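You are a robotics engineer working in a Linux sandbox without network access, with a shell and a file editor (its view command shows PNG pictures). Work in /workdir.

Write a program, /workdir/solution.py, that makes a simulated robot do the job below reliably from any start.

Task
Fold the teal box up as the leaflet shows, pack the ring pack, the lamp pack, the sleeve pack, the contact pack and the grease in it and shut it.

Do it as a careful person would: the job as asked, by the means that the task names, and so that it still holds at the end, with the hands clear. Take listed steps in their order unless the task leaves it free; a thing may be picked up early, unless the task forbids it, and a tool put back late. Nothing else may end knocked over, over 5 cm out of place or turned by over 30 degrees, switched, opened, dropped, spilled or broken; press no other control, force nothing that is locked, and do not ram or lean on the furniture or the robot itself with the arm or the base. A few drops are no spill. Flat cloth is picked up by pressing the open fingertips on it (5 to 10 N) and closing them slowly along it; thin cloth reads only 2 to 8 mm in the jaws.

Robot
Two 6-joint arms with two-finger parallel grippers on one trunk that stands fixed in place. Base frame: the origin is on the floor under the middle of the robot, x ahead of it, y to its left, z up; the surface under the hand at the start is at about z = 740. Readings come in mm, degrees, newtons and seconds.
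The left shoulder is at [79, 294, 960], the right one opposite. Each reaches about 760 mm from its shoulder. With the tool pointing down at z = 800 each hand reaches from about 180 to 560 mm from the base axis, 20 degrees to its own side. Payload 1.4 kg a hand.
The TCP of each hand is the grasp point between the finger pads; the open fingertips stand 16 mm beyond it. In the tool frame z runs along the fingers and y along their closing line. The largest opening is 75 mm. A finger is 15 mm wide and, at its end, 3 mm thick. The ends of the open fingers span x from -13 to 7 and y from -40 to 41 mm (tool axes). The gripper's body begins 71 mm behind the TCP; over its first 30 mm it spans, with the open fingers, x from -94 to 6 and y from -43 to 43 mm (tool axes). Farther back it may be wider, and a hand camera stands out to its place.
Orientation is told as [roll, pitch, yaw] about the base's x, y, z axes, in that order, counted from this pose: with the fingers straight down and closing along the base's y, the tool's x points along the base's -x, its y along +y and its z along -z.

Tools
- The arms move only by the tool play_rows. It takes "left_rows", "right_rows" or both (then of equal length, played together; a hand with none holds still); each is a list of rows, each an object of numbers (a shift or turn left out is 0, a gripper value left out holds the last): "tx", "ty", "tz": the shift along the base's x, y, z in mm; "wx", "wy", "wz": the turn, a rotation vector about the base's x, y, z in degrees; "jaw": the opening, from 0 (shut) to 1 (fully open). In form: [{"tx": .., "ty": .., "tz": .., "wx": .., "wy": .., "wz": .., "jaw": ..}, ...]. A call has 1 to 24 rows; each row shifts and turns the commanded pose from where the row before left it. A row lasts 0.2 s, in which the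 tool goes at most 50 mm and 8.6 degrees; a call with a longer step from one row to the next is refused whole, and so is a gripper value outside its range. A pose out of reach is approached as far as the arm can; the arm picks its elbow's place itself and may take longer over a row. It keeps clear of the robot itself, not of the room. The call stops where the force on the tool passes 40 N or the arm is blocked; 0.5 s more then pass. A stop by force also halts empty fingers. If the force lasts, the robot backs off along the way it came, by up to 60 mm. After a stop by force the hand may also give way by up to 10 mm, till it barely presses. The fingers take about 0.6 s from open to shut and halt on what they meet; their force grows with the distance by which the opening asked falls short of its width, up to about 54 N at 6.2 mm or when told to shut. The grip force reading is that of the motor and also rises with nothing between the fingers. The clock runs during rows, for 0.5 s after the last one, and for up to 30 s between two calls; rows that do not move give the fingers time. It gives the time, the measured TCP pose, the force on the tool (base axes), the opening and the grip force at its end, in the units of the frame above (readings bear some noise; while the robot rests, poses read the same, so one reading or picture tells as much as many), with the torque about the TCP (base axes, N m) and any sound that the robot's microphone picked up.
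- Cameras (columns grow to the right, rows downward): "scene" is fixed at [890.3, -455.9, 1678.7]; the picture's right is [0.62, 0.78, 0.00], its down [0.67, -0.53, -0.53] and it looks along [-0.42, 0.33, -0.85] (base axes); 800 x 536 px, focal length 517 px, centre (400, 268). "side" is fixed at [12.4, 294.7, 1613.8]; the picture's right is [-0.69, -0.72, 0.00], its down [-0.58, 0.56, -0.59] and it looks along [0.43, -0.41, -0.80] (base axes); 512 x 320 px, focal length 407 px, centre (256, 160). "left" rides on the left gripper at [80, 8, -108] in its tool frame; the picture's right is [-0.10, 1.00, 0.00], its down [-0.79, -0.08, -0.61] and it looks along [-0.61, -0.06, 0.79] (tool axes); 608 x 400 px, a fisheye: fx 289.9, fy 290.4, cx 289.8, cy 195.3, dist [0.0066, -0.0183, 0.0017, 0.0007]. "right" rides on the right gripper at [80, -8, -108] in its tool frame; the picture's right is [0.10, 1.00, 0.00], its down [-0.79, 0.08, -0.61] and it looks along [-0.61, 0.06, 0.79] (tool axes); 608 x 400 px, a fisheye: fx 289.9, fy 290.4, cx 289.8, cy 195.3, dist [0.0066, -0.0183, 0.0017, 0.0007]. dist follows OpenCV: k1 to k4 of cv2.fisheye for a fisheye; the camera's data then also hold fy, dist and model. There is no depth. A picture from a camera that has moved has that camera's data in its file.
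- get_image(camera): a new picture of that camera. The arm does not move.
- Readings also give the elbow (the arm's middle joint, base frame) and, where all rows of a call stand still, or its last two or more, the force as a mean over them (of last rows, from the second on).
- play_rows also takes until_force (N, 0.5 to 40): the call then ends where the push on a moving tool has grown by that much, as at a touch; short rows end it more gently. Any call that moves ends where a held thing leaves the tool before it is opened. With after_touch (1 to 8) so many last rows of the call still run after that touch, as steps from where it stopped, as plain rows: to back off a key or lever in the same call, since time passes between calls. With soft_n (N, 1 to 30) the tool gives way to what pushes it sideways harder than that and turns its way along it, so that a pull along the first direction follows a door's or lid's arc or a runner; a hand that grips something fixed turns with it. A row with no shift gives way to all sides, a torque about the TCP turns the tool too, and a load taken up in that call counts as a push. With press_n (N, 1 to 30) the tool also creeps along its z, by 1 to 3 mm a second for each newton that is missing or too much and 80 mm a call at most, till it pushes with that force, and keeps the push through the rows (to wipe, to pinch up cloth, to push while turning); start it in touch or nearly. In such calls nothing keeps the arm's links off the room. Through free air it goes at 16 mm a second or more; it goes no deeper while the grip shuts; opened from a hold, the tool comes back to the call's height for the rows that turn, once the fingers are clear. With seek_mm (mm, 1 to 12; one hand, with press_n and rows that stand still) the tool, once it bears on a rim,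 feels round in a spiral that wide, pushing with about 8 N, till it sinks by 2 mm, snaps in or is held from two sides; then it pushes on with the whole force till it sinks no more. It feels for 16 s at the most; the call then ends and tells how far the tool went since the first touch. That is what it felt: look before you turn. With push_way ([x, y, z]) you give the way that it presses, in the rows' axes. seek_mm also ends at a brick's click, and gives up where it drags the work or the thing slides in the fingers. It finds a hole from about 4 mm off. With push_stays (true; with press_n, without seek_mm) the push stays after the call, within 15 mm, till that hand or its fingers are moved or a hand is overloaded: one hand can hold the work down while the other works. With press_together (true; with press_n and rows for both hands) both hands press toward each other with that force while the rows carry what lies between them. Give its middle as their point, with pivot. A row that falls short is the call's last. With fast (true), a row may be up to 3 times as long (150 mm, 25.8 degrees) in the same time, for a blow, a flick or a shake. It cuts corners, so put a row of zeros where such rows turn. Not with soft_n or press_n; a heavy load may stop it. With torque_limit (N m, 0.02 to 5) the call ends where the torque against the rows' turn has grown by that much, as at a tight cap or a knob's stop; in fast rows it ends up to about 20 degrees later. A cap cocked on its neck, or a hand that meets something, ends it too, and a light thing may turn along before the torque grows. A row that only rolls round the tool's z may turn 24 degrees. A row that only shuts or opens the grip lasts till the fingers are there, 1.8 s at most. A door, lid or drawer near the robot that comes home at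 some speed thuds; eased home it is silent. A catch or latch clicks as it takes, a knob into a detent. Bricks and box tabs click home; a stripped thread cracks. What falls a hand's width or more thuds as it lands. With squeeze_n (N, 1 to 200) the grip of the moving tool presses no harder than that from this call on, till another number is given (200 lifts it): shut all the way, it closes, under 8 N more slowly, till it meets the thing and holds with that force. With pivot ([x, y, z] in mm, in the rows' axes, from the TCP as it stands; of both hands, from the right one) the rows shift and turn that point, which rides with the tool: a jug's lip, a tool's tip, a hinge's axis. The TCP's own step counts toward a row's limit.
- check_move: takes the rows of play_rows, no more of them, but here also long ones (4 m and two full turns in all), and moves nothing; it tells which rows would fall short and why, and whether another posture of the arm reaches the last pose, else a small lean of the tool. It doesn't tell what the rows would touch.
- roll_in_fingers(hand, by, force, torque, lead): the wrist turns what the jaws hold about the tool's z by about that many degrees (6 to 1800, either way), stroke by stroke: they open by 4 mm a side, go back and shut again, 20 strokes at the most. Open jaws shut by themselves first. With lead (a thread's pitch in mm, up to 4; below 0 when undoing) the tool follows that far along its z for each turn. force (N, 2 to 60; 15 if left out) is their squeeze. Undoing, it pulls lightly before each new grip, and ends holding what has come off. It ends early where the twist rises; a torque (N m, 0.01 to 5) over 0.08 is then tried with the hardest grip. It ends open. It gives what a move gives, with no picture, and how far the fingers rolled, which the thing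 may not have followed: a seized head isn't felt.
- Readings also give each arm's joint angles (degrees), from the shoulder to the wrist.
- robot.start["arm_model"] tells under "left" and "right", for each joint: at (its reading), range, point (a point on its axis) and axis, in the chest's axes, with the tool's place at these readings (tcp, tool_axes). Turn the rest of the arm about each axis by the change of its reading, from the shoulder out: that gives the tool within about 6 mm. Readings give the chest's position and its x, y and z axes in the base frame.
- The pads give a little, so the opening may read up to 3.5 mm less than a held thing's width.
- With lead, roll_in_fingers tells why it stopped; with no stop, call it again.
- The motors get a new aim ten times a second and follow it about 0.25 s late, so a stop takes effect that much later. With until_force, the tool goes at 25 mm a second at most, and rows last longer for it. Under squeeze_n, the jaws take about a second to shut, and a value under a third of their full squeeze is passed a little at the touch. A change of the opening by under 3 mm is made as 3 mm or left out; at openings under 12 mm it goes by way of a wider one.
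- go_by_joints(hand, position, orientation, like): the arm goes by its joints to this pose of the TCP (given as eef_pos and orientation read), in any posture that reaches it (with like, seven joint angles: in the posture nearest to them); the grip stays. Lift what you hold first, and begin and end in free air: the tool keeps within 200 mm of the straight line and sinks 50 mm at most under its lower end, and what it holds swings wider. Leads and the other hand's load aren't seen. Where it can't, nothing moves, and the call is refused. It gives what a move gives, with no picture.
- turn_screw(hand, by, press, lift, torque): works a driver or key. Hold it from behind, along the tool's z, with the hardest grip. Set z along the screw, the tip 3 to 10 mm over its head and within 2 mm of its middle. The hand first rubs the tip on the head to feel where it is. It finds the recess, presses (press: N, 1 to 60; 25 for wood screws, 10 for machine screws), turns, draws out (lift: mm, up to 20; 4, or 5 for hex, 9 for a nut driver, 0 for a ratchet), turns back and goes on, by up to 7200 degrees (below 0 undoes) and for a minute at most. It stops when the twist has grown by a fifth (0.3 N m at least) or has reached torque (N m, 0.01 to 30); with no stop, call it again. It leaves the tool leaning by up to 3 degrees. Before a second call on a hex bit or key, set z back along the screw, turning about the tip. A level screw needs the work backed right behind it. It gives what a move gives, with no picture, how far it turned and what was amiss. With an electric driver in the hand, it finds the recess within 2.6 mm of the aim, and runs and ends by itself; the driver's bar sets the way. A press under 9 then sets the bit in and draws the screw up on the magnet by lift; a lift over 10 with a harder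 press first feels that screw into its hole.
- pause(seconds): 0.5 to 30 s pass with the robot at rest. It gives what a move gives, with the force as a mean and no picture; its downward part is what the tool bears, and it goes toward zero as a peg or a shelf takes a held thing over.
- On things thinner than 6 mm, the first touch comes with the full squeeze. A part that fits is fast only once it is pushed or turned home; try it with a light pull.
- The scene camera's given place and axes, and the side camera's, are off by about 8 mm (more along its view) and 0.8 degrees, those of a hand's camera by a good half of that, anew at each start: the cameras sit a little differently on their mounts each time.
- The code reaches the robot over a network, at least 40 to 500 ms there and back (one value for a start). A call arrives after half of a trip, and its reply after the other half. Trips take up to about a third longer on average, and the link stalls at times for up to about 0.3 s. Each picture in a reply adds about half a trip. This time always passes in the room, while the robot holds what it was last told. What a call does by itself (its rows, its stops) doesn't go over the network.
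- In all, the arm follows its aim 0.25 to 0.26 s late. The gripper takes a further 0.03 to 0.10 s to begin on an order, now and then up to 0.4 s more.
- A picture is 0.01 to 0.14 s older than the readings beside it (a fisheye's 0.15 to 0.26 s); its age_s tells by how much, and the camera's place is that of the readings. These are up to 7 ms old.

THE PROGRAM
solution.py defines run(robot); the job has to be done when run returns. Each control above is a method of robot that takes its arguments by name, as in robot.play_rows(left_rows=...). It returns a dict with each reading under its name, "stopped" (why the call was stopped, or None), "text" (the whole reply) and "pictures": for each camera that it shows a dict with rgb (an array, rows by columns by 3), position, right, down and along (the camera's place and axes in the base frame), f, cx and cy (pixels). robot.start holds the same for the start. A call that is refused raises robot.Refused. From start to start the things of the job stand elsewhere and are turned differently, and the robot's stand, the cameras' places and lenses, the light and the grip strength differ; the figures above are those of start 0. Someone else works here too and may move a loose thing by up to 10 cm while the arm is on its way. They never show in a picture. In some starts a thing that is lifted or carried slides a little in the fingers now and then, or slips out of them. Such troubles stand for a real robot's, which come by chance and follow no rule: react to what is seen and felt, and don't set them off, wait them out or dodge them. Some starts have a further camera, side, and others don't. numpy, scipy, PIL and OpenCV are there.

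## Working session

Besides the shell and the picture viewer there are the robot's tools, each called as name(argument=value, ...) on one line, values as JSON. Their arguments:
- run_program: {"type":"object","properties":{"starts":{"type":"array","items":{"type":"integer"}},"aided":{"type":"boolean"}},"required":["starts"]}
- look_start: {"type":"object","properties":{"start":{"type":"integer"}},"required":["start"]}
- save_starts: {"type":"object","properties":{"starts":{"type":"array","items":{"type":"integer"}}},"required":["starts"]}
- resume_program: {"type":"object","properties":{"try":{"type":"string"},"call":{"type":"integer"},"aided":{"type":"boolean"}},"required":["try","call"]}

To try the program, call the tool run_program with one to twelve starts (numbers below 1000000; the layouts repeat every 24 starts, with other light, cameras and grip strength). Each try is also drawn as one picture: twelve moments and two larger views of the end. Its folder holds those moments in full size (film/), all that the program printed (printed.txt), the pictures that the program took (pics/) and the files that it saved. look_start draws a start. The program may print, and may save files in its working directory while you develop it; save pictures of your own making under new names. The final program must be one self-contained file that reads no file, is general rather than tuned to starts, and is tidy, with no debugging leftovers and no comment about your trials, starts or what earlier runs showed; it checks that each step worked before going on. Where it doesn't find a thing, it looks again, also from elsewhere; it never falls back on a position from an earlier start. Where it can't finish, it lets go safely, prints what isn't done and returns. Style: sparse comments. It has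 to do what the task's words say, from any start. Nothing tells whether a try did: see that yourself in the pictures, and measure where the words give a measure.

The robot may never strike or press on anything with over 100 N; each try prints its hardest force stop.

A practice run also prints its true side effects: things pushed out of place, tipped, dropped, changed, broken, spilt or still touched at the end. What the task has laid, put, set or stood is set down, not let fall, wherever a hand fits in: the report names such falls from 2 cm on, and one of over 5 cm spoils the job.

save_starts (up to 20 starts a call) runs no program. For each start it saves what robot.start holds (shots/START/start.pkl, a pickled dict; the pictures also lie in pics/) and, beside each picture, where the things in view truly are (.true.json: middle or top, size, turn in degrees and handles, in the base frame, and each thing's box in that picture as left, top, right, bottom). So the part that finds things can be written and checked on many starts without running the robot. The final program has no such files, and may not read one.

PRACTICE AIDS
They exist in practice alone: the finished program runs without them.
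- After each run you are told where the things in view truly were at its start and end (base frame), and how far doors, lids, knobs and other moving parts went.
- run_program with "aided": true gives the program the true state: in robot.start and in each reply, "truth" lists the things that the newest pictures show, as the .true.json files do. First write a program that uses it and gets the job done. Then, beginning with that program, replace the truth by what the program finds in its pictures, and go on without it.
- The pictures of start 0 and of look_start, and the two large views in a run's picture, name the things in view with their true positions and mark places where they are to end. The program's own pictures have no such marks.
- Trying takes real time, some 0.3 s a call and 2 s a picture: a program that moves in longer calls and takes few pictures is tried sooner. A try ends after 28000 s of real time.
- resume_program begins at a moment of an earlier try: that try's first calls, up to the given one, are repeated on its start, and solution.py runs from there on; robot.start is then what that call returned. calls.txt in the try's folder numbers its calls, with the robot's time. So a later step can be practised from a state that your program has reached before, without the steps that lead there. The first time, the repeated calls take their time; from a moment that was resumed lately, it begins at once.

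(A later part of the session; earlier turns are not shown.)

View /workdir/view/a.png

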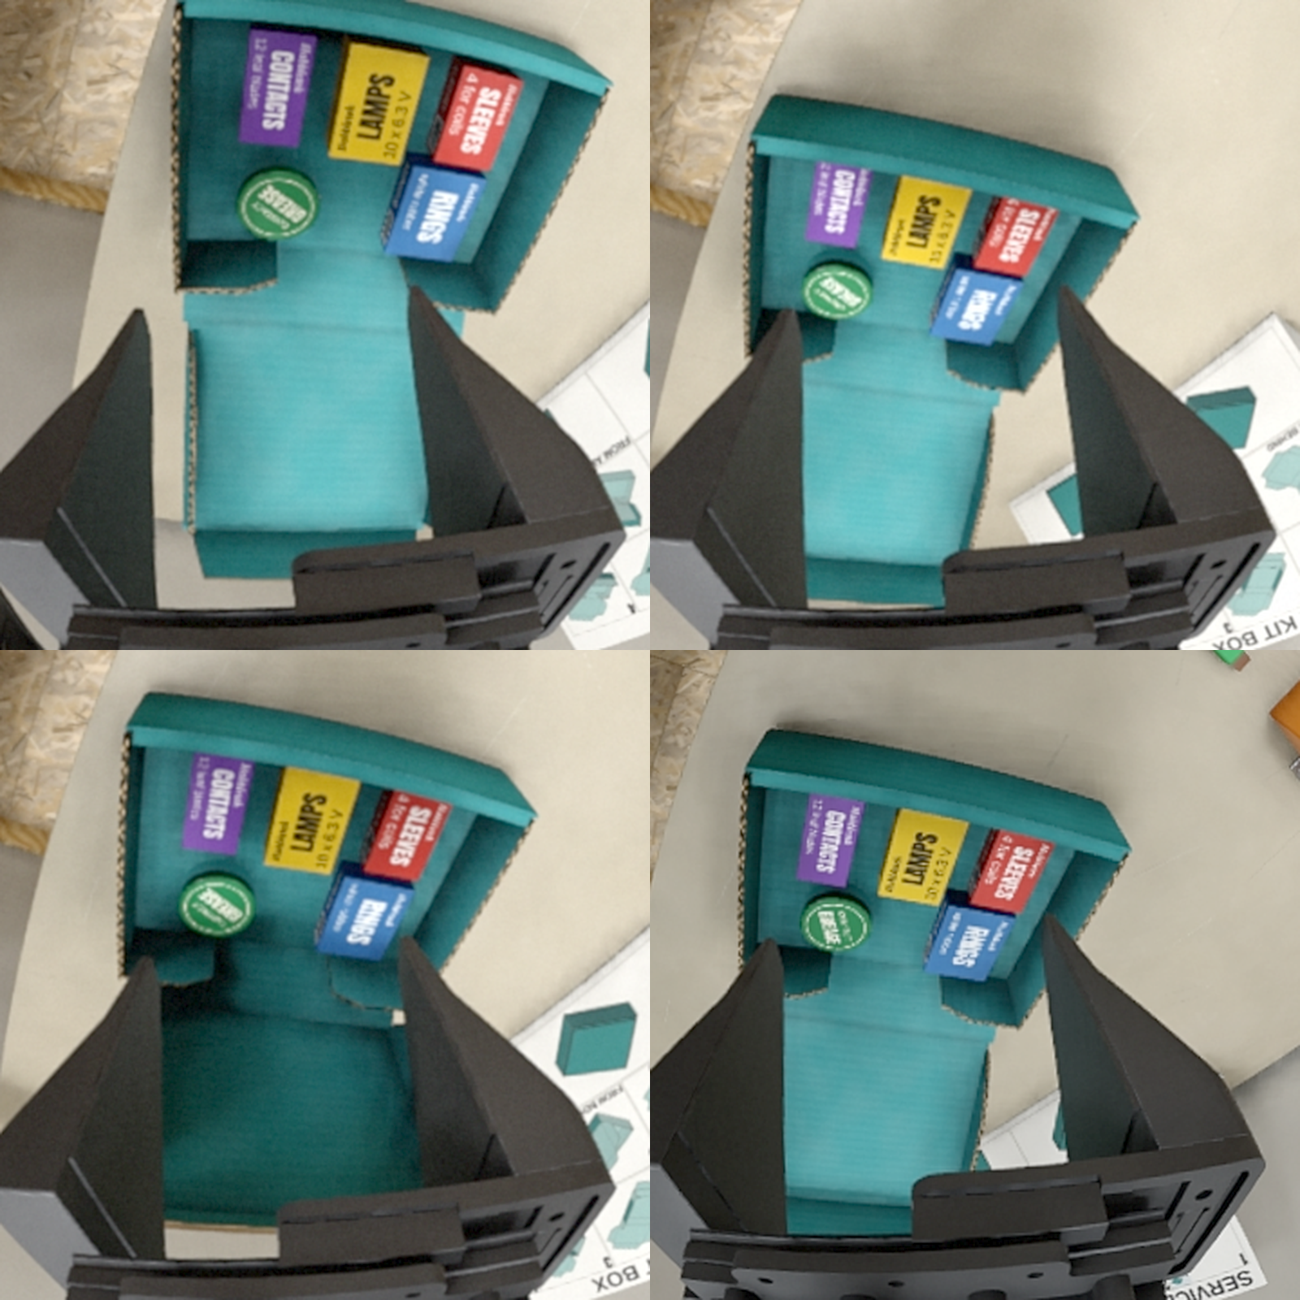

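```bash
cd /workdir; awk '$1>=360 && $1<=410{printf "%s %s %.1f; ", $1,substr($4,1,3),$2-p} {p=$2}' runs/086_start430/calls.txt; echo; for s in 429 428 426; do echo; tail -32 runs/086_start$s/calls.txt | awk '{printf "%s %s %.1f; ", $1,substr($4,1,3),$2-p; p=$2}'; done; echo; for d in runs/08[2-4]_*; do grep " tuck \| shut " $d/out.txt | awk '{print}' | sed -n '6,30p' | grep -o " [lr]\[[-0-9 ]*\]\|Lid=[0-9]*\|Flap=[0-9]*" | tr '\n' ' ' | sed 's/  */ /g' | cut -c1-330; echo; done | head -40
```

```text
360 pla 1.4; 361 pla 2.3; 362 pla 1.2; 363 pla 1.5; 364 pla 2.5; 365 pla 1.8; 366 get 0.2; 367 pla 1.5; 368 get 0.2; 369 pla 2.0; 370 pla 2.3; 371 pla 2.7; 372 pla 2.7; 373 pla 3.1; 374 pla 2.0; 375 pla 1.4; 376 pla 1.7; 377 pla 1.3; 378 pla 1.0; 379 pla 1.4; 380 pla 1.5; 381 pla 0.9; 382 pla 1.2; 383 pla 1.1; 384 pla 2.0; 385 pla 1.1; 386 pla 2.2; 387 pla 1.3; 388 pla 1.1; 389 pla 2.8; 390 pla 1.5; 391 pla 1.2; 392 pla 1.1; 393 pla 1.9; 394 pla 1.0; 395 pla 2.3; 396 pla 1.5; 397 pla 1.0; 398 pla 2.9; 399 pla 1.4; 400 pla 0.9; 401 pla 1.4; 402 pla 1.1; 403 pla 2.1; 404 pla 1.0; 405 pla 5.5; 406 pla 1.3; 407 pla 2.4; 408 pla 2.1; 409 get 0.1; 410 pla 1.5; 

402 pla 737.9; 403 pla 1.4; 404 pla 2.5; 405 pla 1.8; 406 get 0.1; 407 pla 1.5; 408 get 0.2; 409 pla 2.0; 410 pla 2.2; 411 pla 2.6; 412 pla 2.6; 413 pla 3.1; 414 pla 1.8; 415 pla 1.4; 416 pla 1.6; 417 pla 1.3; 418 pla 1.0; 419 pla 0.8; 420 pla 1.4; 421 pla 1.5; 422 pla 0.8; 423 pla 1.2; 424 pla 2.1; 425 pla 1.4; 426 pla 5.2; 427 pla 3.1; 428 pla 2.4; 429 pla 2.0; 430 get 0.1; 431 pla 1.5; 432 get 0.1; 433 pla 2.2; 
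397 pla 717.0; 398 pla 2.1; 399 pla 2.4; 400 pla 1.9; 401 get 0.0; 402 pla 1.5; 403 get 0.1; 404 pla 1.8; 405 pla 2.2; 406 pla 2.6; 407 pla 2.5; 408 pla 3.0; 409 pla 1.8; 410 pla 1.3; 411 pla 1.6; 412 pla 1.2; 413 pla 1.0; 414 pla 1.4; 415 pla 1.3; 416 pla 1.0; 417 pla 1.1; 418 pla 1.0; 419 pla 1.9; 420 pla 1.0; 421 pla 5.2; 422 pla 2.9; 423 pla 2.6; 424 pla 2.0; 425 get 0.0; 426 pla 1.4; 427 get 0.0; 428 pla 2.1; 
365 pla 671.9; 366 pla 2.4; 367 pla 1.8; 368 get 0.1; 369 pla 1.5; 370 get 0.1; 371 pla 1.9; 372 pla 2.3; 373 pla 2.6; 374 pla 2.6; 375 pla 3.0; 376 pla 1.8; 377 pla 1.6; 378 pla 1.6; 379 pla 1.3; 380 pla 1.0; 381 pla 0.8; 382 pla 1.4; 383 pla 1.4; 384 pla 1.0; 385 pla 1.2; 386 pla 0.8; 387 pla 2.3; 388 pla 1.2; 389 pla 5.2; 390 pla 3.0; 391 pla 2.7; 392 pla 1.8; 393 get 0.1; 394 pla 1.4; 395 get 0.1; 396 pla 2.3; 
 l[14 -128 72] r[8 5 119] Lid=54 r[8 6 104] Lid=61 r[8 5 99] Lid=64 l[13 -94 73] Flap=71 l[12 -79 67] Flap=94 l[13 -66 68] Flap=110 r[8 4 89] Lid=70 Flap=105 r[7 4 89] Lid=71 l[11 -139 99] Lid=85 Flap=94 r[9 -2 54] Lid=92 Flap=89 r[10 -1 53] r[11 0 160] Flap=88 

 l[10 -127 72] Lid=43 r[8 1 119] Lid=56 r[9 2 103] Lid=63 r[9 2 100] Lid=64 l[10 -93 73] Flap=70 l[11 -77 68] Flap=94 l[12 -66 69] Flap=108 r[9 1 91] Lid=71 Flap=105 r[9 1 90] l[10 -137 100] Lid=89 Flap=91 r[11 -5 54] Lid=92 Flap=89 r[12 -4 54] r[12 -6 160] Flap=87 

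 l[12 -126 72] r[9 2 120] Lid=56 r[12 2 103] Lid=64 r[12 3 99] Lid=66 l[11 -93 74] Flap=70 l[12 -77 69] Flap=93 l[12 -67 69] Flap=106 r[12 0 72] Lid=85 Flap=93 l[10 -138 101] Lid=86 Flap=92 r[13 -2 53] Lid=93 Flap=87 r[14 -2 52] r[15 -2 158] Flap=86 

 l[9 -129 73] r[10 1 117] Lid=58 r[13 3 100] Lid=66 l[8 -96 77] Flap=68 l[8 -81 69] Flap=90 l[9 -66 71] Flap=109 r[15 -2 70] Lid=87 Flap=92 l[8 -142 100] Flap=91 r[19 -5 54] Lid=92 Flap=88 r[20 -5 53] r[21 -4 158] Lid=93 Flap=87 


 l[10 -130 73] r[9 2 121] Lid=55 r[10 3 103] Lid=63 r[10 2 101] Lid=64 l[10 -95 76] Flap=68 l[10 -81 69] Lid=65 Flap=88 l[10 -65 70] Flap=110 r[12 -1 69] Lid=86 Flap=92 l[9 -141 101] Lid=88 Flap=91 r[13 -3 54] Lid=93 Flap=88 r[14 -2 53] Flap=87 r[13 0 160] 

 l[12 -126 75] r[8 2 121] Lid=55 r[9 3 106] Lid=62 r[10 3 98] Lid=66 l[13 -93 76] Flap=68 l[13 -78 69] Flap=90 l[14 -66 71] Flap=105 r[13 -2 67] Lid=87 Flap=92 l[9 -139 102] Lid=88 Flap=91 r[14 -4 54] Lid=92 Flap=88 r[15 -3 52] Lid=93 Flap=87 r[14 -4 162] 

 l[11 -127 72] r[10 0 119] Lid=58 r[11 4 103] Lid=64 r[11 2 99] Lid=67 l[10 -93 75] Flap=69 l[10 -77 69] Flap=92 l[10 -67 69] Flap=104 r[14 -3 68] Lid=86 Flap=93 l[8 -138 99] Lid=87 Flap=92 r[16 -5 55] Lid=92 Flap=89 r[17 -5 54] r[17 -4 160] Flap=88 

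 l[9 -127 71] r[7 2 120] Lid=56 r[8 5 104] Lid=64 r[9 3 100] Lid=65 l[9 -91 75] Flap=69 l[9 -78 68] Flap=89 l[9 -67 68] Flap=103 r[12 -2 68] Lid=87 Flap=91 l[8 -139 98] Lid=88 r[13 -4 54] Lid=92 Flap=88 r[13 -3 53] r[13 -3 161] Lid=93 Flap=87 

 l[12 -127 72] r[10 1 121] Lid=56 r[13 3 105] Lid=63 r[12 4 100] Lid=65 l[10 -94 75] Flap=68 l[10 -80 69] Flap=87 l[10 -66 69] Flap=107 r[13 -2 68] Lid=87 Flap=91 l[10 -139 102] Lid=88 r[15 -3 54] Lid=93 Flap=87 r[15 -3 53] r[17 -3 160] 

 l[10 -128 70] r[11 5 118] Lid=56 r[12 5 103] Lid=63 r[12 5 98] Lid=66 l[9 -94 73] Flap=68 l[9 -78 67] Flap=91 l[9 -68 67] Flap=104 r[14 1 67] Lid=88 Flap=91 l[9 -140 98] r[15 -2 54] Lid=93 Flap=88 r[15 -1 52] r[17 2 157] Lid=94 Flap=86 

 l[11 -125 71] r[9 0 120] Lid=55 r[11 2 105] Lid=62 r[11 1 99] Lid=64 l[10 -92 75] Flap=68 l[11 -77 68] Flap=91 l[11 -68 69] Flap=103 r[11 -2 72] Lid=84 Flap=92 l[11 -135 101] Lid=85 r[14 -5 52] Lid=93 Flap=87 r[15 -5 50] r[19 -7 159] Lid=94 Flap=86 

 l[14 -127 71] r[6 3 120] Lid=55 r[8 4 104] Lid=62 r[8 4 99] Lid=65 l[14 -94 74] Flap=70 l[15 -78 69] Flap=94 l[15 -67 68] Flap=108 r[8 3 91] Lid=70 Flap=106 r[7 2 91] l[13 -139 99] Lid=89 Flap=91 r[10 -4 56] Lid=92 Flap=89 r[10 -3 55] Flap=88 r[9 -1 161] 

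 l[12 -128 74] r[9 2 121] Lid=54 r[11 2 104] Lid=62 r[11 2 100] Lid=64 l[10 -93 80] Flap=67 l[10 -79 72] Flap=87 l[10 -67 71] Flap=104 r[12 -2 69] Lid=86 Flap=92 l[8 -139 102] Lid=87 Flap=91 r[16 -5 54] Lid=92 Flap=89 r[17 -3 53] Flap=88 r[18 -4 160] Lid=93 Flap=87 

 l[10 -125 74] r[8 2 119] Lid=57 r[10 3 102] Lid=64 r[10 3 99] Lid=66 l[8 -94 77] Flap=68 l[9 -77 72] Flap=92 l[9 -68 71] Flap=104 r[13 -2 66] Lid=87 Flap=92 l[8 -141 101] r[14 -4 55] Lid=92 Flap=89 r[15 -4 53] r[13 -2 157] Lid=93 Flap=87 

 l[10 -128 70] r[10 3 119] Lid=56 r[12 5 103] Lid=63 r[12 4 98] Lid=65 l[8 -94 74] Flap=68 l[9 -80 67] Flap=89 l[9 -65 68] Flap=108 r[11 2 72] Lid=85 Flap=92 l[8 -140 98] Lid=86 r[13 -2 54] Lid=93 Flap=87 r[14 -1 53] r[15 1 158] 

 l[10 -128 72] r[10 1 121] Lid=56 r[13 2 104] Lid=63 r[13 1 100] Lid=65 l[9 -95 76] Flap=68 l[10 -79 68] Flap=90 l[10 -66 70] Flap=109 r[10 -1 81] Lid=78 Flap=101 r[13 -1 62] Lid=90 Flap=89 l[7 -140 100] r[13 -3 54] Lid=93 Flap=88 r[14 -2 52] Flap=87 r[16 -2 159] 

 l[11 -125 71] r[9 -1 121] Lid=58 r[12 2 104] Lid=64 r[12 1 99] Lid=67 l[10 -92 75] Flap=69 l[11 -75 70] Flap=92 l[12 -67 70] Flap=104 r[14 -4 66] Lid=88 Flap=92 l[10 -137 100] r[15 -6 54] Lid=92 Flap=89 r[16 -5 53] Flap=88 r[18 -7 161] Lid=93 Flap=87 

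 l[13 -128 71] r[7 4 120] Lid=54 r[9 5 105] Lid=61 r[9 5 99] Lid=64 l[11 -94 73] Flap=70 l[12 -77 68] Flap=96 l[12 -67 69] Flap=108 r[8 2 76] Lid=81 Flap=100 l[11 -138 98] Lid=84 Flap=92 r[11 -1 55] Lid=92 Flap=88 r[11 0 54] r[10 2 162] Flap=87 

 l[11 -128 74] r[7 1 122] Lid=54 r[10 2 105] Lid=62 r[10 2 100] Lid=65 l[11 -95 74] Flap=69 l[11 -80 68] Flap=92 l[12 -66 69] Flap=110 r[8 0 77] Lid=82 Flap=99 r[8 0 69] Lid=87 Flap=91 l[9 -140 100] Lid=88 r[11 -4 56] Lid=93 Flap=87 r[12 -3 53] r[11 -4 162] Flap=86 

 l[12 -128 71] r[7 2 119] Lid=56 r[9 3 104] Lid=63 r[9 3 99] Lid=66 l[12 -95 72] Flap=70 l[12 -77 69] Flap=95 l[13 -66 70] Flap=109 r[9 1 73] Lid=86 Flap=92 l[11 -139 98] Lid=87 Flap=91 r[13 -4 55] Lid=93 Flap=88 r[13 -3 53] Flap=87 r[11 -2 161] Flap=86 
```

```bash
cd /workdir; ls; wc -l src/*; cat src/e_goods.py
```

```text
dev
geo.py
keep
pics
runs
shots
solution.py
src
src_old_ctx9
start0
view
  285 src/a_core.py
   76 src/b_model.py
  283 src/c_vision.py
  130 src/d_hands.py
  282 src/e_goods.py
  502 src/f_fold.py
  107 src/g_job.py
 1665 total
# ---------------------------------------------------------------- the goods

CELL = 5
GRID = np.stack(np.meshgrid(np.arange(120, 800, CELL), np.arange(-650, 560, CELL), TABLE, indexing="ij"), -1)[:, :, 0]
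SKIN = np.array([*HULL, *KNUCKLES, (-45, -45, -31), (-45, 45, -31), (60, 0, -90), (-44, 0, -71),
                 *((x, y, z) for x, y in ((-13, 0), (-44, 31), (-44, -31)) for z in (-130, -200))]) - TIP
BENCH = (436, -200, 190)   # where the blank is folded: x, y, yaw
CREASING = (440, -40, 188)  # where the back ears and the wings are creased
PACKING = (397, -27, 207)  # where the tray is packed and shut
ANY_LEAN = range(-7, 43, 7)
NEEDED = [(BENCH, -210, -225, 170, 360), (BENCH, -150, -260, 110, 0), (BENCH, -80, -330, 40, 0),
          ((460, -43, 141), -110, -105, 125, 0), (PACKING, -110, -130, 110, 0)]


def cells(P):
    return (P[..., 1::-1] - GRID[0, 0, 1::-1]) / CELL


def oblong(place, x0, y0, x1, y1):
    return np.array([(x, y, 0) for x in (x0, x1) for y in (y0, y1)]) @ turn(Z, place[2]).T + (*place[:2], TABLE)


def region(*corners):
    mask = np.zeros(GRID.shape[:2], np.uint8)
    cv2.fillConvexPoly(mask, cv2.convexHull(np.round(cells(np.concatenate(corners))).astype(np.int32)), 1)
    return mask > 0


def clearance(mask):
    return ndimage.distance_transform_edt(~mask) * CELL


class Goods(Hands):
    """Knows where the goods lie and where the table is bare; the left hand carries them."""

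    def __init__(self, robot):
        super().__init__(robot)
        self.goods, self.failed_grips = {}, []
        self.edge = 0, 180   # slope and x of the table's near edge, till it has been charted

    def survey(self):
        pictures = self.robot.start["pictures"]
        views = [View(pictures[h], h, self.arms[h]) for h in HANDS]
        self.discover_blank(itertools.chain((View(pictures[k]) for k in ("scene", "side") if k in pictures), views[::-1]))
        x, y = self.state[BOX][:2]
        left, right = np.clip(y + 330, 90, 220), np.clip(y - 100, -420, -260)
        for (lx, lz, lR), (rx, rz, rR) in (
                ((330, 940, tool(-15, -6)), (x - 170, 930, tool(0))),
                ((400, 900, tool(-80, 12, -70)), (x - 60, 960, tool(85, 10))),
                ((420, 960, tool(0, 14)), (x - 120, 900, tool(-70, 15, 20))),
                ((500, 930, tool(30, 30, -20)), (x - 40, 930, tool(10, 28, 20)))):
            self.fly(left=[self.placed(vec(lx, left, lz), lR, 75)] + [Way()] * 2,
                     right=[self.placed(vec(max(rx, 330), right, rz), rR, 75)] + [Way()] * 2)
            for h in HANDS:
                views.append(self.view(h))
                self.fit(views[-1], rough=len(views) < 7)
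        for view in views[:2]:
            self.fit(view, rough=True)
        for h in HANDS:
            self.sight_fingertips([view for view in views if view.hand == h])
        for name in GOODS:
            if not self.find(name, views):
                self.hunt(name)
        self.chart(views)
        self.park("right")

    def discover_blank(self, views):
        if any(self.discover(view) for view in views):
            return
        for y in (-200, -350):
            self.fly(right=[self.placed(vec(400, y, 990), tool(0, 10), 75), Way(), Way()])
            if self.discover(self.view("right")):
                return
        raise Trouble("the flat box was not found")

    def find(self, name, views, z=TABLE, worst=4.5):
        """Of the fits that lie on the table, one near the camera and near the thing's last place is preferred."""
        def strayed(x, y):
            return min(np.linalg.norm(self.goods[name][:2] - (x, y)), 240) if name in self.goods else 0

        found = [(misfit + np.linalg.norm(pose[0] - (x, y, z)) / 150 + strayed(x, y) / 60, x, y, yaw)
                 for view in views for pose in [self.camera(view)] for misfit, x, y, yaw in view.spot(name, pose, z)
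                 if misfit < worst and np.polyval(self.edge, y) - 10 < x < 770 and -450 < y < 480]
        if found:
            self.goods[name] = vec(*min(found)[1:])
        return bool(found)

    def hunt(self, name):
        self.rise("left")
        places = [self.goods[name][:2]] if name in self.goods else []
        for worst in (4.5, 9):
            for x, y in places + [(400, 150), (580, 100), (400, -40), (560, 280)]:
                self.fly(left=[Way(jaw=75)] + self.above("left", self.local(vec(x, y, TABLE))))
                if self.find(name, [self.view("left")], worst=worst):
                    return
        raise Trouble(f"the {name} was not found")

    def corners(self, name, margin=0):
        x, y = vec(*GOODS[name][:2]) / 2 + margin
        return oblong(self.goods[name], -x, -y, x, y)

    def footprint(self, name):
        return region(self.corners(name))

    def chart(self, views):
        """Where the table is bare, where something tall stands, and where its near edge runs."""
        bare, thing = np.zeros((2, *GRID.shape[:2]), bool)
        for view in views:
            pose = self.camera(view)
            uv = view.project(GRID, pose)
            near = view.inside(uv) & (np.linalg.norm(GRID - pose[0], axis=-1) < 560)
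            grain = cv2.blur(abs(cv2.Laplacian(cv2.GaussianBlur(view.val, (0, 0), 1), -1)), (5, 5))
            plain = view.ground & (grain < .012 * view.light) & (abs(view.sat - np.median(view.sat[view.ground])) < .09)
            bare |= near & (sample(plain * 1.0, uv) > .5)
            vivid = cv2.dilate(((view.sat > .45) & (view.val > .35 * view.light) & ~view.teal).astype(np.uint8), None)
            for name in GOODS:
                foot = self.corners(name, 8)
                hull = cv2.convexHull(view.project(np.r_[foot, foot + Z * 26], pose).astype(np.int32))
                cv2.fillConvexPoly(vivid, hull, 0)
            thing |= near & (sample(vivid * 1.0, uv) > .3)
        known = clearance(np.any([self.footprint(name) for name in GOODS], 0)) < 30
        known |= clearance(region(self.folded(np.r_[self.state, np.zeros(9 + len(NAMES))])[0])) < 15
        ys = np.arange(-350, 250, 5.0)

        def step(slope, x0):
            inner, outer = (sample(bare * 1.0, cells(np.c_[x0 + slope * ys + d, ys])) for d in (10, -3))
            return (inner - outer).sum()

        self.edge = max(itertools.product(np.arange(-.4, .41, .02), range(160, 350, 2)), key=lambda line: step(*line))
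        depth = GRID[..., 0] - np.polyval(self.edge, GRID[..., 1])
        self.bare = ndimage.binary_closing(bare | known) & ~thing & (depth > 0)
        solid = ndimage.binary_opening(~bare & ~known & (depth > 60), np.ones((7, 7)))
        self.tall = clearance(solid) < 15

    def relief(self, without):
        low = clearance(np.any([self.footprint(name) for name in GOODS if name != without], 0)) < 10
        tray = region(oblong(self.state[BOX], -110, -95, 110, 95)) * (self.angles["front"] > 45)
        if self.packed(without):
            tray &= ~region(oblong(self.state[BOX], -94, -74, 94, 80))
        return np.maximum(np.maximum(self.tall * 105.0, tray * 60.0), low * 24.0)

    def grip_room(self, relief, x, y, body, pitch):
        p, R = vec(x, y, TABLE + 7), tool(body, pitch, body)
        skin = SKIN @ R.T + p
        over = (skin[:, 2] - TABLE - sample(relief, cells(skin))).min()
        return min(max(over, -9) / 3 + 3, self.ease("left", self.placed(p, R, 75), self.placed(p + Z * 75, R)))

    def failures(self, *grip):
        return sum((abs(vec(*grip) - failed) < (30, 30, 25, 15)).all() for failed in self.failed_grips)

    def best_grip(self, name, pitches, least):
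        """The bearing of the hand's body and its lean to take the thing across its width, if any has room enough."""
        relief, (x, y, yaw) = self.relief(name), self.goods[name]
        bodies = ([(0, a) for a in range(-120, 121, 20)] if name == "grease" else
                  [(abs(skew) / 5, wrap(yaw + end + skew)) for end in (0, 180) for skew in (0, 13, -13, 26, -26)])
        rooms = {(body, pitch): min(self.grip_room(relief, x, y, body, pitch) - cost, 6) - abs(pitch - 14) / 10
                 for cost, body in bodies for pitch in pitches}
        return max((grip for grip in rooms if rooms[grip] >= least),
                   key=lambda grip: rooms[grip] - 3 * self.failures(x, y, *grip), default=None)

    def can_fetch(self, name):
        x, y, _ = self.goods[name]
        return x > np.polyval(self.edge, y) + 150

    def fetch(self, name):
        """Draws a thing that lies out of reach nearer, under the fingertips. It may push others along."""
        height, (x, y, _) = GOODS[name][2], self.goods[name]
        p = self.local(vec(x, y, TABLE + height))
        a = self.radial("left", p)[0]
        p, q = p - heading(a) * 3, p - heading(a) * 85

        def ways(body, tilt):
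            return [Way(point, tool(a + body, tilt, a), 0, at=TIP) for point in (p + Z * 45, p, q)]

        self.fly(left=ways(*self.easiest("left", ways, lambda body, tilt: tilt / 8, (90, -90), range(32, 63, 5)))[:1])
        pull = -heading(a) * 3 - Z * 6
        self.go(left=landing(p) + [Way(p, force=-Z * 6), Way(p, force=pull), Way(q, force=pull), Way(force=-Z * 6),
                                   Way(q + Z * 10), Way(q + Z * 90)], step=14)
        self.goods[name][:2] = end = self.world(q)[:2]
        for other in GOODS:
            if np.linalg.norm(self.goods[other][:2] - end) < 110 and not self.packed(other):
                self.hunt(other)

    def take_up(self, name, pitches, least=-2.5):
        """Grips the thing and gives the hand's turn and lean. None where it can't be had with such a lean."""
        width = GOODS[name][1]
        for attempt in range(7):
            if not (grip := self.best_grip(name, pitches, least)):
                return None
            was, R = self.goods[name], tool(*grip, grip[0])
            self.failed_grips.append((*was[:2], *grip))
            floor, hover, jaw, worst = (TABLE + CARD, 62, width + 14, 7) if self.packed(name) else (TABLE, 38, 75, 4.5)
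            p = vec(*was[:2], floor)
            self.fly(left=[self.placed(p + Z * 90, R, 75)])
            self.go(left=[self.placed(p + Z * (hover + 22), R), self.placed(p + Z * hover, R), Way(), Way()], step=25)
            if not self.find(name, [self.view("left")], floor, worst) and attempt < 3:
                self.hunt(name)
                continue
            now = self.goods[name]
            if np.linalg.norm((now - was)[:2]) > 14 or (name != "grease" and abs(wrap(2 * (now - was)[2])) > 24):
                self.rise("left")
                continue
            p = vec(*now[:2], floor)
            self.go(left=[self.placed(p + Z * (hover - 4), R, jaw), self.placed(p + Z * 34, R), Way()], step=8)
            self.trim("left")
            self.go(left=[self.placed(p + Z * 16, R)], step=12)
            self.urge("left", self.placed(p + Z * 7, R), -Z, 0, 4, 8)
            if abs(self.shut_jaws("left", 20) - width + 1) < 5:
                self.failed_grips.pop()
                return grip
            self.go(left=[Way(jaw=jaw)] * 3 + [self.placed(p + Z * 90, R)], squeeze_n=200)
            self.hunt(name)
        raise Trouble(f"the {name} could not be picked up")

    def carry_to(self, name, p, R, over):
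        """Takes what the hand holds to p, `over` mm above the table, and sets it down; if that fails, back where it lay."""
        width, start = GOODS[name][1], self.world(self.tip("left"))
        for goal, axes in ((p + Z * (start[2] - TABLE), R), (start, self.want["left"].R)):
            try:
                self.go(left=[Way(self.tip("left") * [1, 1, 0] + Z * (start[2] - TABLE + over + 8))], step=25, carrying=True)
                self.fly(left=[self.placed(goal + Z * (over + 4), axes)], carrying=True)
                self.go(left=[self.placed(goal + Z * 26, axes)], step=20, carrying=True)
                self.trim("left")
                self.go(left=[self.placed(goal + Z * 8, axes), self.placed(goal - Z * 2, axes), Way()], step=12, carrying=True)
                break
            except Trouble:
                if self.opening("left") < width - 9:
                    break
        held, here = self.opening("left") > width - 9, self.tip("left")
        self.go(left=[Way(jaw=width + 9 if held else None)] * 3 + [Way(here + Z * 25), Way(here * [1, 1, 0] + Z * 105)],
                step=25, squeeze_n=200)
        self.goods[name] = vec(*self.world(here)[:2], bearing(axes[:, 1]) + 90)
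        return held and axes is R

    def spot_for(self, name, taken, pitch):
        """A bare place out of the way, and the hand's turn and lean there."""
        others = np.any([self.footprint(other) for other in GOODS if other != name], 0)
        free = np.minimum(np.minimum(clearance(~self.bare | others), clearance(self.tall)), clearance(taken) + 14)
        reach = np.linalg.norm((GRID - self.arms["left"].base)[..., :2], axis=-1)
        way = np.linalg.norm(GRID[..., :2] - self.goods[name][:2], axis=-1)
        merit = np.minimum(free, 58) - np.maximum(reach - 545, 0) / 3 - way / 60 - 99 * (free < 38)
        merit -= np.maximum(GRID[..., 1] - 200, 0) / 12
        relief, found = self.relief(name), []
        for _ in range(8):
            cell = np.unravel_index(np.argmax(merit), merit.shape)
            x, y, _ = GRID[cell]
            a = bearing(GRID[cell] - self.arms["left"].base)
            found += [(min(self.grip_room(relief, x, y, a + off, lean), 6) + merit[cell] / 3 - abs(off) / 30 - abs(lean - pitch) / 7
                       - max(lean - 28, 0) / 5 - 3 * self.failures(x, y, a + off, lean), x, y, a + off, lean)
                      for off in (0, 35, -35, 70, -70) for lean in (pitch, pitch - 7, pitch + 7, pitch - 14, pitch + 14)]
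            merit[np.linalg.norm(GRID - GRID[cell], axis=-1) < 45] -= 99
        return max(found)[1:]

    def set_aside(self, name, taken):
        for _ in range(4):
            if grip := self.take_up(name, ANY_LEAN, -2.5 if self.can_fetch(name) else -20):
                x, y, body, pitch = self.spot_for(name, taken, grip[1])
                across = region(np.array([self.goods[name], (x, y, 0)]))
                over = 100 if clearance(self.relief(name) > 30)[across].min() < 75 else 34
                if self.carry_to(name, vec(x, y, TABLE), tool(body, pitch, body), over):
                    return
                self.failed_grips.append((x, y, body, pitch))
                self.hunt(name)
            elif self.can_fetch(name):
                self.fetch(name)
        raise Trouble(f"the {name} could not be put aside")

    def clear_bench(self):
        """Puts aside whatever lies where the blank will be slid and folded."""
        taken = np.any([region(oblong(*patch)) for patch in NEEDED], 0)
        for share in np.linspace(0, 1, 6):
            place = self.state[BOX] + share * np.r_[(BENCH - self.state[BOX])[:2], self.offset(*BENCH)[1]]
            taken |= region(oblong(place, -165, -155, 165, 300), oblong(place, -108, -212, 108, 360))
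        for name in sorted(GOODS, key=lambda name: -self.goods[name][1]):
            if (self.footprint(name) & taken).any():
                self.set_aside(name, taken)

    def in_tray(self, x, y):
        return (abs(self.local(vec(x, y, TABLE))[:2]) < (95, 78)).all()

    def packed(self, name):
        return self.angles["front"] > 45 and self.in_tray(*self.goods[name][:2])
```

```bash
cd /workdir; cat src/g_job.py; grep -n "def " src/f_fold.py src/d_hands.py src/c_vision.py src/a_core.py src/b_model.py
```

```text
# ---------------------------------------------------------------- the job

class Job(Folder):
    def let_go(self):
        """Opens whatever grips, draws the hands back along their fingers and takes them away."""
        self.holding.clear()
        for h in HANDS:
            with contextlib.suppress(Trouble):
                self.relax(h)
                self.go(**{h: [Way(), Way()]}, step=15)
                self.relax(h)
                jaw = 75 if self.opening(h) > 1 else 14
                clear = backed(Way(self.tip(h), self.axes.T @ self.want[h].R, at=TIP), 35, jaw)
                away = [clear, Way(clear.point + Z * max(110 - clear.point[2], 0))] if self.tip(h)[2] < 110 else []
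                self.go(**{h: [Way(jaw=jaw)] * 4 + away}, step=20, squeeze_n=200)
        for h in HANDS:
            with contextlib.suppress(Trouble, self.robot.Refused):
                self.park(h)
                self.restate(h)

    def persist(self, what, step, done=None, tries=3):
        """Repeats a step till it shows as done. Without a check, getting through it is enough."""
        self.doing = what
        for _ in range(tries):
            try:
                step()
                if done is None or done():
                    return
            except Trouble as trouble:
                print(f"{what}: {trouble}")
                self.let_go()
                for h, moved in zip(HANDS if self.clicks else HANDS[::-1], (20, 0)):
                    self.look(h, 0, 140 if h == "right" else -20, moved)
                    self.park(h)
                if done and done():
                    return
        raise Trouble("it failed every time")

    def stands(self, name, least):
        return lambda: self.angles[name] > least

    def fold_tray(self):
        for s in END:
            self.persist(f"raising the {END[s]} side", lambda: self.twist(s), self.stands(END[s] + " side", 42), 4)
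        for s in END:
            self.persist(f"creasing the {END[s]} side", lambda: self.set_side(s), self.stands(END[s] + " side", 67 - 3 * s))
        for t, ear in ((1, " back ear"), (-1, " front ear")):
            for s in (-1, 1):
                self.persist(f"folding the {END[s]}{ear}", lambda: self.fold_ear(s, t), self.stands(END[s] + ear, 35))
        self.persist("rolling the front wall over", self.lock_front, lambda: self.clicks > 0, 5)

    def fold_lid(self):
        for name, *how in (("near wing", (421, -135, 193), (-19, 12), (11, 1), 0, 125),
                           ("flap", (437, -31, 164), (0, 20), (0, 2), 3, 134),
                           ("far wing", (460, -43, 141), (45, 0), (2, 7), 14, 135)):
            self.persist(f"bending the {name}", lambda: self.bend(name, *how), self.stands(name, 48), 4)
        self.persist("creasing the back ears", self.set_back_ears)
        self.persist("creasing the wings", self.set_wings, lambda: min(self.angles["near wing"], self.angles["far wing"]) > 84, 5)
        self.persist("raising the back wall", self.raise_back, self.stands("back", 15))

    def pack(self, name):
        """What has slipped from the fingers and fallen into the tray is taken up again and set in its place."""
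        for _ in range(7):
            self.face_tray()
            if not self.take_up(name, range(0, 36, 7)):
                if self.packed(name):
                    return
                if self.can_fetch(name) and not self.best_grip(name, ANY_LEAN, -2.5):
                    self.fetch(name)
                else:
                    self.set_aside(name, region(oblong(self.state[BOX], -125, -115, 125, 380)))
                continue
            slot = vec(*GOODS[name][4], CARD)

            def ways(pitch):
                return [Way(slot + Z * up, tool(90, pitch, 90), at=TIP) for up in (5, 80)]

            lean = np.degrees(np.arccos(-self.want["left"].R[2, 2]))
            pitch, = self.easiest("left", ways, lambda pitch: abs(pitch - lean) / 7, (7, 14, 21))
            set_down = self.carry_to(name, self.world(slot), self.axes @ tool(90, pitch, 90), 78)
            self.fly(left=[Way(jaw=75)] + self.above("left", slot * [1, .5, 1] + Y * 18))
            if not self.find(name, [self.view("left")], TABLE + CARD, 7):
                self.hunt(name)
            if set_down and self.packed(name):
                return
        raise Trouble(f"the {name} could not be packed")

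    def work(self):
        self.doing = "finding the things"
        self.survey()
        self.persist("clearing the table", self.clear_bench, tries=5)
        self.fold_tray()
        self.fold_lid()
        for name in GOODS:
            self.persist(f"packing the {name}", lambda: self.pack(name), lambda: self.packed(name))
        self.persist("shutting the lid", self.shut, self.is_shut, 4)
        self.park(*HANDS)


def run(robot):
    job = Job(robot)
    try:
        job.work()
    except Exception as trouble:
        with contextlib.suppress(robot.Refused):
            job.let_go()
        print(f"Not done: {job.doing} ({trouble}), and all that comes after it.")
src/f_fold.py:6:def ear_way(s, splay, ramp, side, ear, jaw=None):
src/f_fold.py:13:def side_way(angle, press=0):
src/f_fold.py:18:def rolling_way(front, inner, r, roll, pitch, jaw, push):
src/f_fold.py:20:    def along(a):
src/f_fold.py:28:def hooking_way(front, roll, pitch, jaw):
src/f_fold.py:34:def wall_way(x, pitch, z=26):
src/f_fold.py:38:def tipped(way, roll, nose):
src/f_fold.py:44:def lid_way(back, lid, tilt, along, x, off=5, force=None):
src/f_fold.py:51:    def __init__(self, robot):
src/f_fold.py:57:    def purchase(self, h, spots, shift, spin):
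src/f_fold.py:59:        def rate(p):
src/f_fold.py:66:    def bring(self, x, y, yaw, slack=16):
src/f_fold.py:88:    def crack(self, s):
src/f_fold.py:92:        def posture(body, roll, pitch, jaw, press, y):
src/f_fold.py:101:        def way(roll, span, jaw, press):
src/f_fold.py:120:    def twist(self, s):
src/f_fold.py:154:    def lay(self, name, along, press, dwell, push=1.0, reach=29):
src/f_fold.py:173:    def set_side(self, s):
src/f_fold.py:181:    def sweep(self, h, s, t, first, last):
src/f_fold.py:185:        def point(a, off):
src/f_fold.py:188:        def slant(a, p):
src/f_fold.py:206:    def fold_ear(self, s, t):
src/f_fold.py:218:    def expect_front(self, *angles, doubt=35):
src/f_fold.py:222:    def roll_front(self):
src/f_fold.py:224:        def rolling(front, inner, r, *rest):
src/f_fold.py:265:    def turn_inner_wall_down(self, inner):
src/f_fold.py:267:        def way(inner, push):
src/f_fold.py:287:    def press_tabs(self, x, pitch, z):
src/f_fold.py:298:    def lock_front(self):
src/f_fold.py:322:    def take_wall(self):
src/f_fold.py:334:    def grip(self):
src/f_fold.py:337:    def leave_wall(self):
src/f_fold.py:341:    def slide(self, grip, x, y, yaw):
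src/f_fold.py:349:    def move_tray(self, x, y, yaw):
src/f_fold.py:362:    def face_tray(self):
src/f_fold.py:372:    def bend(self, name, place, first, last, pitch, most):
src/f_fold.py:377:        def face(angle, r=22, sag=0):
src/f_fold.py:381:        def attitude(k):
src/f_fold.py:406:    def set_back_ears(self):
src/f_fold.py:415:    def set_wings(self):
src/f_fold.py:433:    def slip_under_lid(self, p, grip=None):
src/f_fold.py:441:    def raise_back(self):
src/f_fold.py:455:    def shut(self):
src/f_fold.py:483:    def tuck(self, lid, from_above=False):
src/f_fold.py:496:    def is_shut(self):
src/d_hands.py:8:def finger(side, jaw):
src/d_hands.py:12:def astride(out, body, roll, pitch):
src/d_hands.py:17:def landing(p):
src/d_hands.py:21:def backed(way, mm, jaw):
src/d_hands.py:26:    def __init__(self, robot):
src/d_hands.py:30:    def radial(self, h, p):
src/d_hands.py:34:    def lean(self, h, p):
src/d_hands.py:38:    def ease(self, h, *ways):
src/d_hands.py:50:    def easiest(self, h, ways, cost, *choices):
src/d_hands.py:58:    def placed(self, p, R, jaw=None):
src/d_hands.py:62:    def offset(self, x, y, yaw):
src/d_hands.py:65:    def opening(self, h):
src/d_hands.py:68:    def shut_jaws(self, h, force=200):
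src/d_hands.py:73:    def pinch(self, h, what):
src/d_hands.py:77:    def hold(self, h, p, press, R=None):
src/d_hands.py:85:    def rise(self, *hands):
src/d_hands.py:92:    def park(self, *hands):
src/d_hands.py:96:    def urge(self, h, way, u, extra=0, within=2.5, most=35):
src/d_hands.py:106:    def above(self, h, p):
src/d_hands.py:110:        def ways(tilt, near):
src/d_hands.py:116:    def look(self, h, x=0, y=0, moved=3):
src/d_hands.py:127:    def measure(self, h, name, guess, doubt, x, y, moved=3):
src/c_vision.py:3:def sample(image, uv):
src/c_vision.py:7:def largest_patches(mask, count):
src/c_vision.py:15:    def __init__(self, picture, hand=None, arm=None):
src/c_vision.py:31:    def project(self, P, pose):
src/c_vision.py:41:    def onto(self, uv, pose, z):
src/c_vision.py:49:    def inside(self, uv, margin=2):
src/c_vision.py:52:    def edges(self):
src/c_vision.py:67:    def cover(self, uv, shrink=1):
src/c_vision.py:74:    def overlap(self, P, pose):
src/c_vision.py:77:    def outline(self, P, R, pose):
src/c_vision.py:90:    def spot(self, name, pose, z):
src/c_vision.py:115:            def misfit(x):
src/c_vision.py:137:    def __init__(self, robot):
src/c_vision.py:144:    def view(self, h):
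src/c_vision.py:147:    def camera(self, view, state=None):
src/c_vision.py:155:    def put(self, x, y, yaw):
src/c_vision.py:159:    def believe(self, state, cov):
src/c_vision.py:165:    def unsure(self, mm):
src/c_vision.py:168:    def expect(self, name, angle, doubt):
src/c_vision.py:172:    def folded(x):
src/c_vision.py:176:    def search(self, view, x, spread):
src/c_vision.py:181:        def score(x):
src/c_vision.py:198:    def fit(self, view, rough=False):
src/c_vision.py:247:    def sight_fingertips(self, views):
src/c_vision.py:259:        def misfit(state):
src/c_vision.py:270:    def discover(self, view):
src/a_core.py:24:def vec(*a):
src/a_core.py:28:def unit(v):
src/a_core.py:32:def turn(axis, deg):
src/a_core.py:39:def rotvec(v):
src/a_core.py:43:def logrot(R):
src/a_core.py:47:def heading(deg):
src/a_core.py:51:def bearing(v):
src/a_core.py:55:def wrap(deg):
src/a_core.py:59:def tool(body, tilt=0, toward=0):
src/a_core.py:77:    def __init__(self, name):
src/a_core.py:87:    def chain(self, q):
src/a_core.py:96:    def fk(self, q):
src/a_core.py:99:    def ik(self, p, R):
src/a_core.py:120:    def sag(self, q):
src/a_core.py:126:    def shift(self, errors):
src/a_core.py:130:    def true_pose(self, q, errors=None):
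src/a_core.py:135:    def command(self, point, R, at=TIP, force=None):
src/a_core.py:150:    def __init__(self, point=None, R=None, jaw=None, force=None, at=None):
src/a_core.py:154:def line(start, end, step):
src/a_core.py:165:    def __init__(self, robot):
src/a_core.py:175:    def take(self, reply):
src/a_core.py:183:    def call(self, name, **args):
src/a_core.py:188:    def resync(self, h):
src/a_core.py:193:    def relax(self, h):
src/a_core.py:199:    def restate(self, h):
src/a_core.py:205:    def trim(self, h):
src/a_core.py:210:    def world(self, p):
src/a_core.py:213:    def local(self, p):
src/a_core.py:216:    def tip(self, h, at=TIP):
src/a_core.py:220:    def resolve(self, h, way):
src/a_core.py:230:    def go(self, step=45, **hands):
src/a_core.py:240:    def fly(self, carrying=False, **hands):
src/a_core.py:257:    def play(self, paths, carrying=False, **options):
src/b_model.py:4:def mirrored(half):
src/b_model.py:39:def crease(name):
src/b_model.py:47:    def __init__(self):
src/b_model.py:64:    def fold(self, origin, axes, angles):
```

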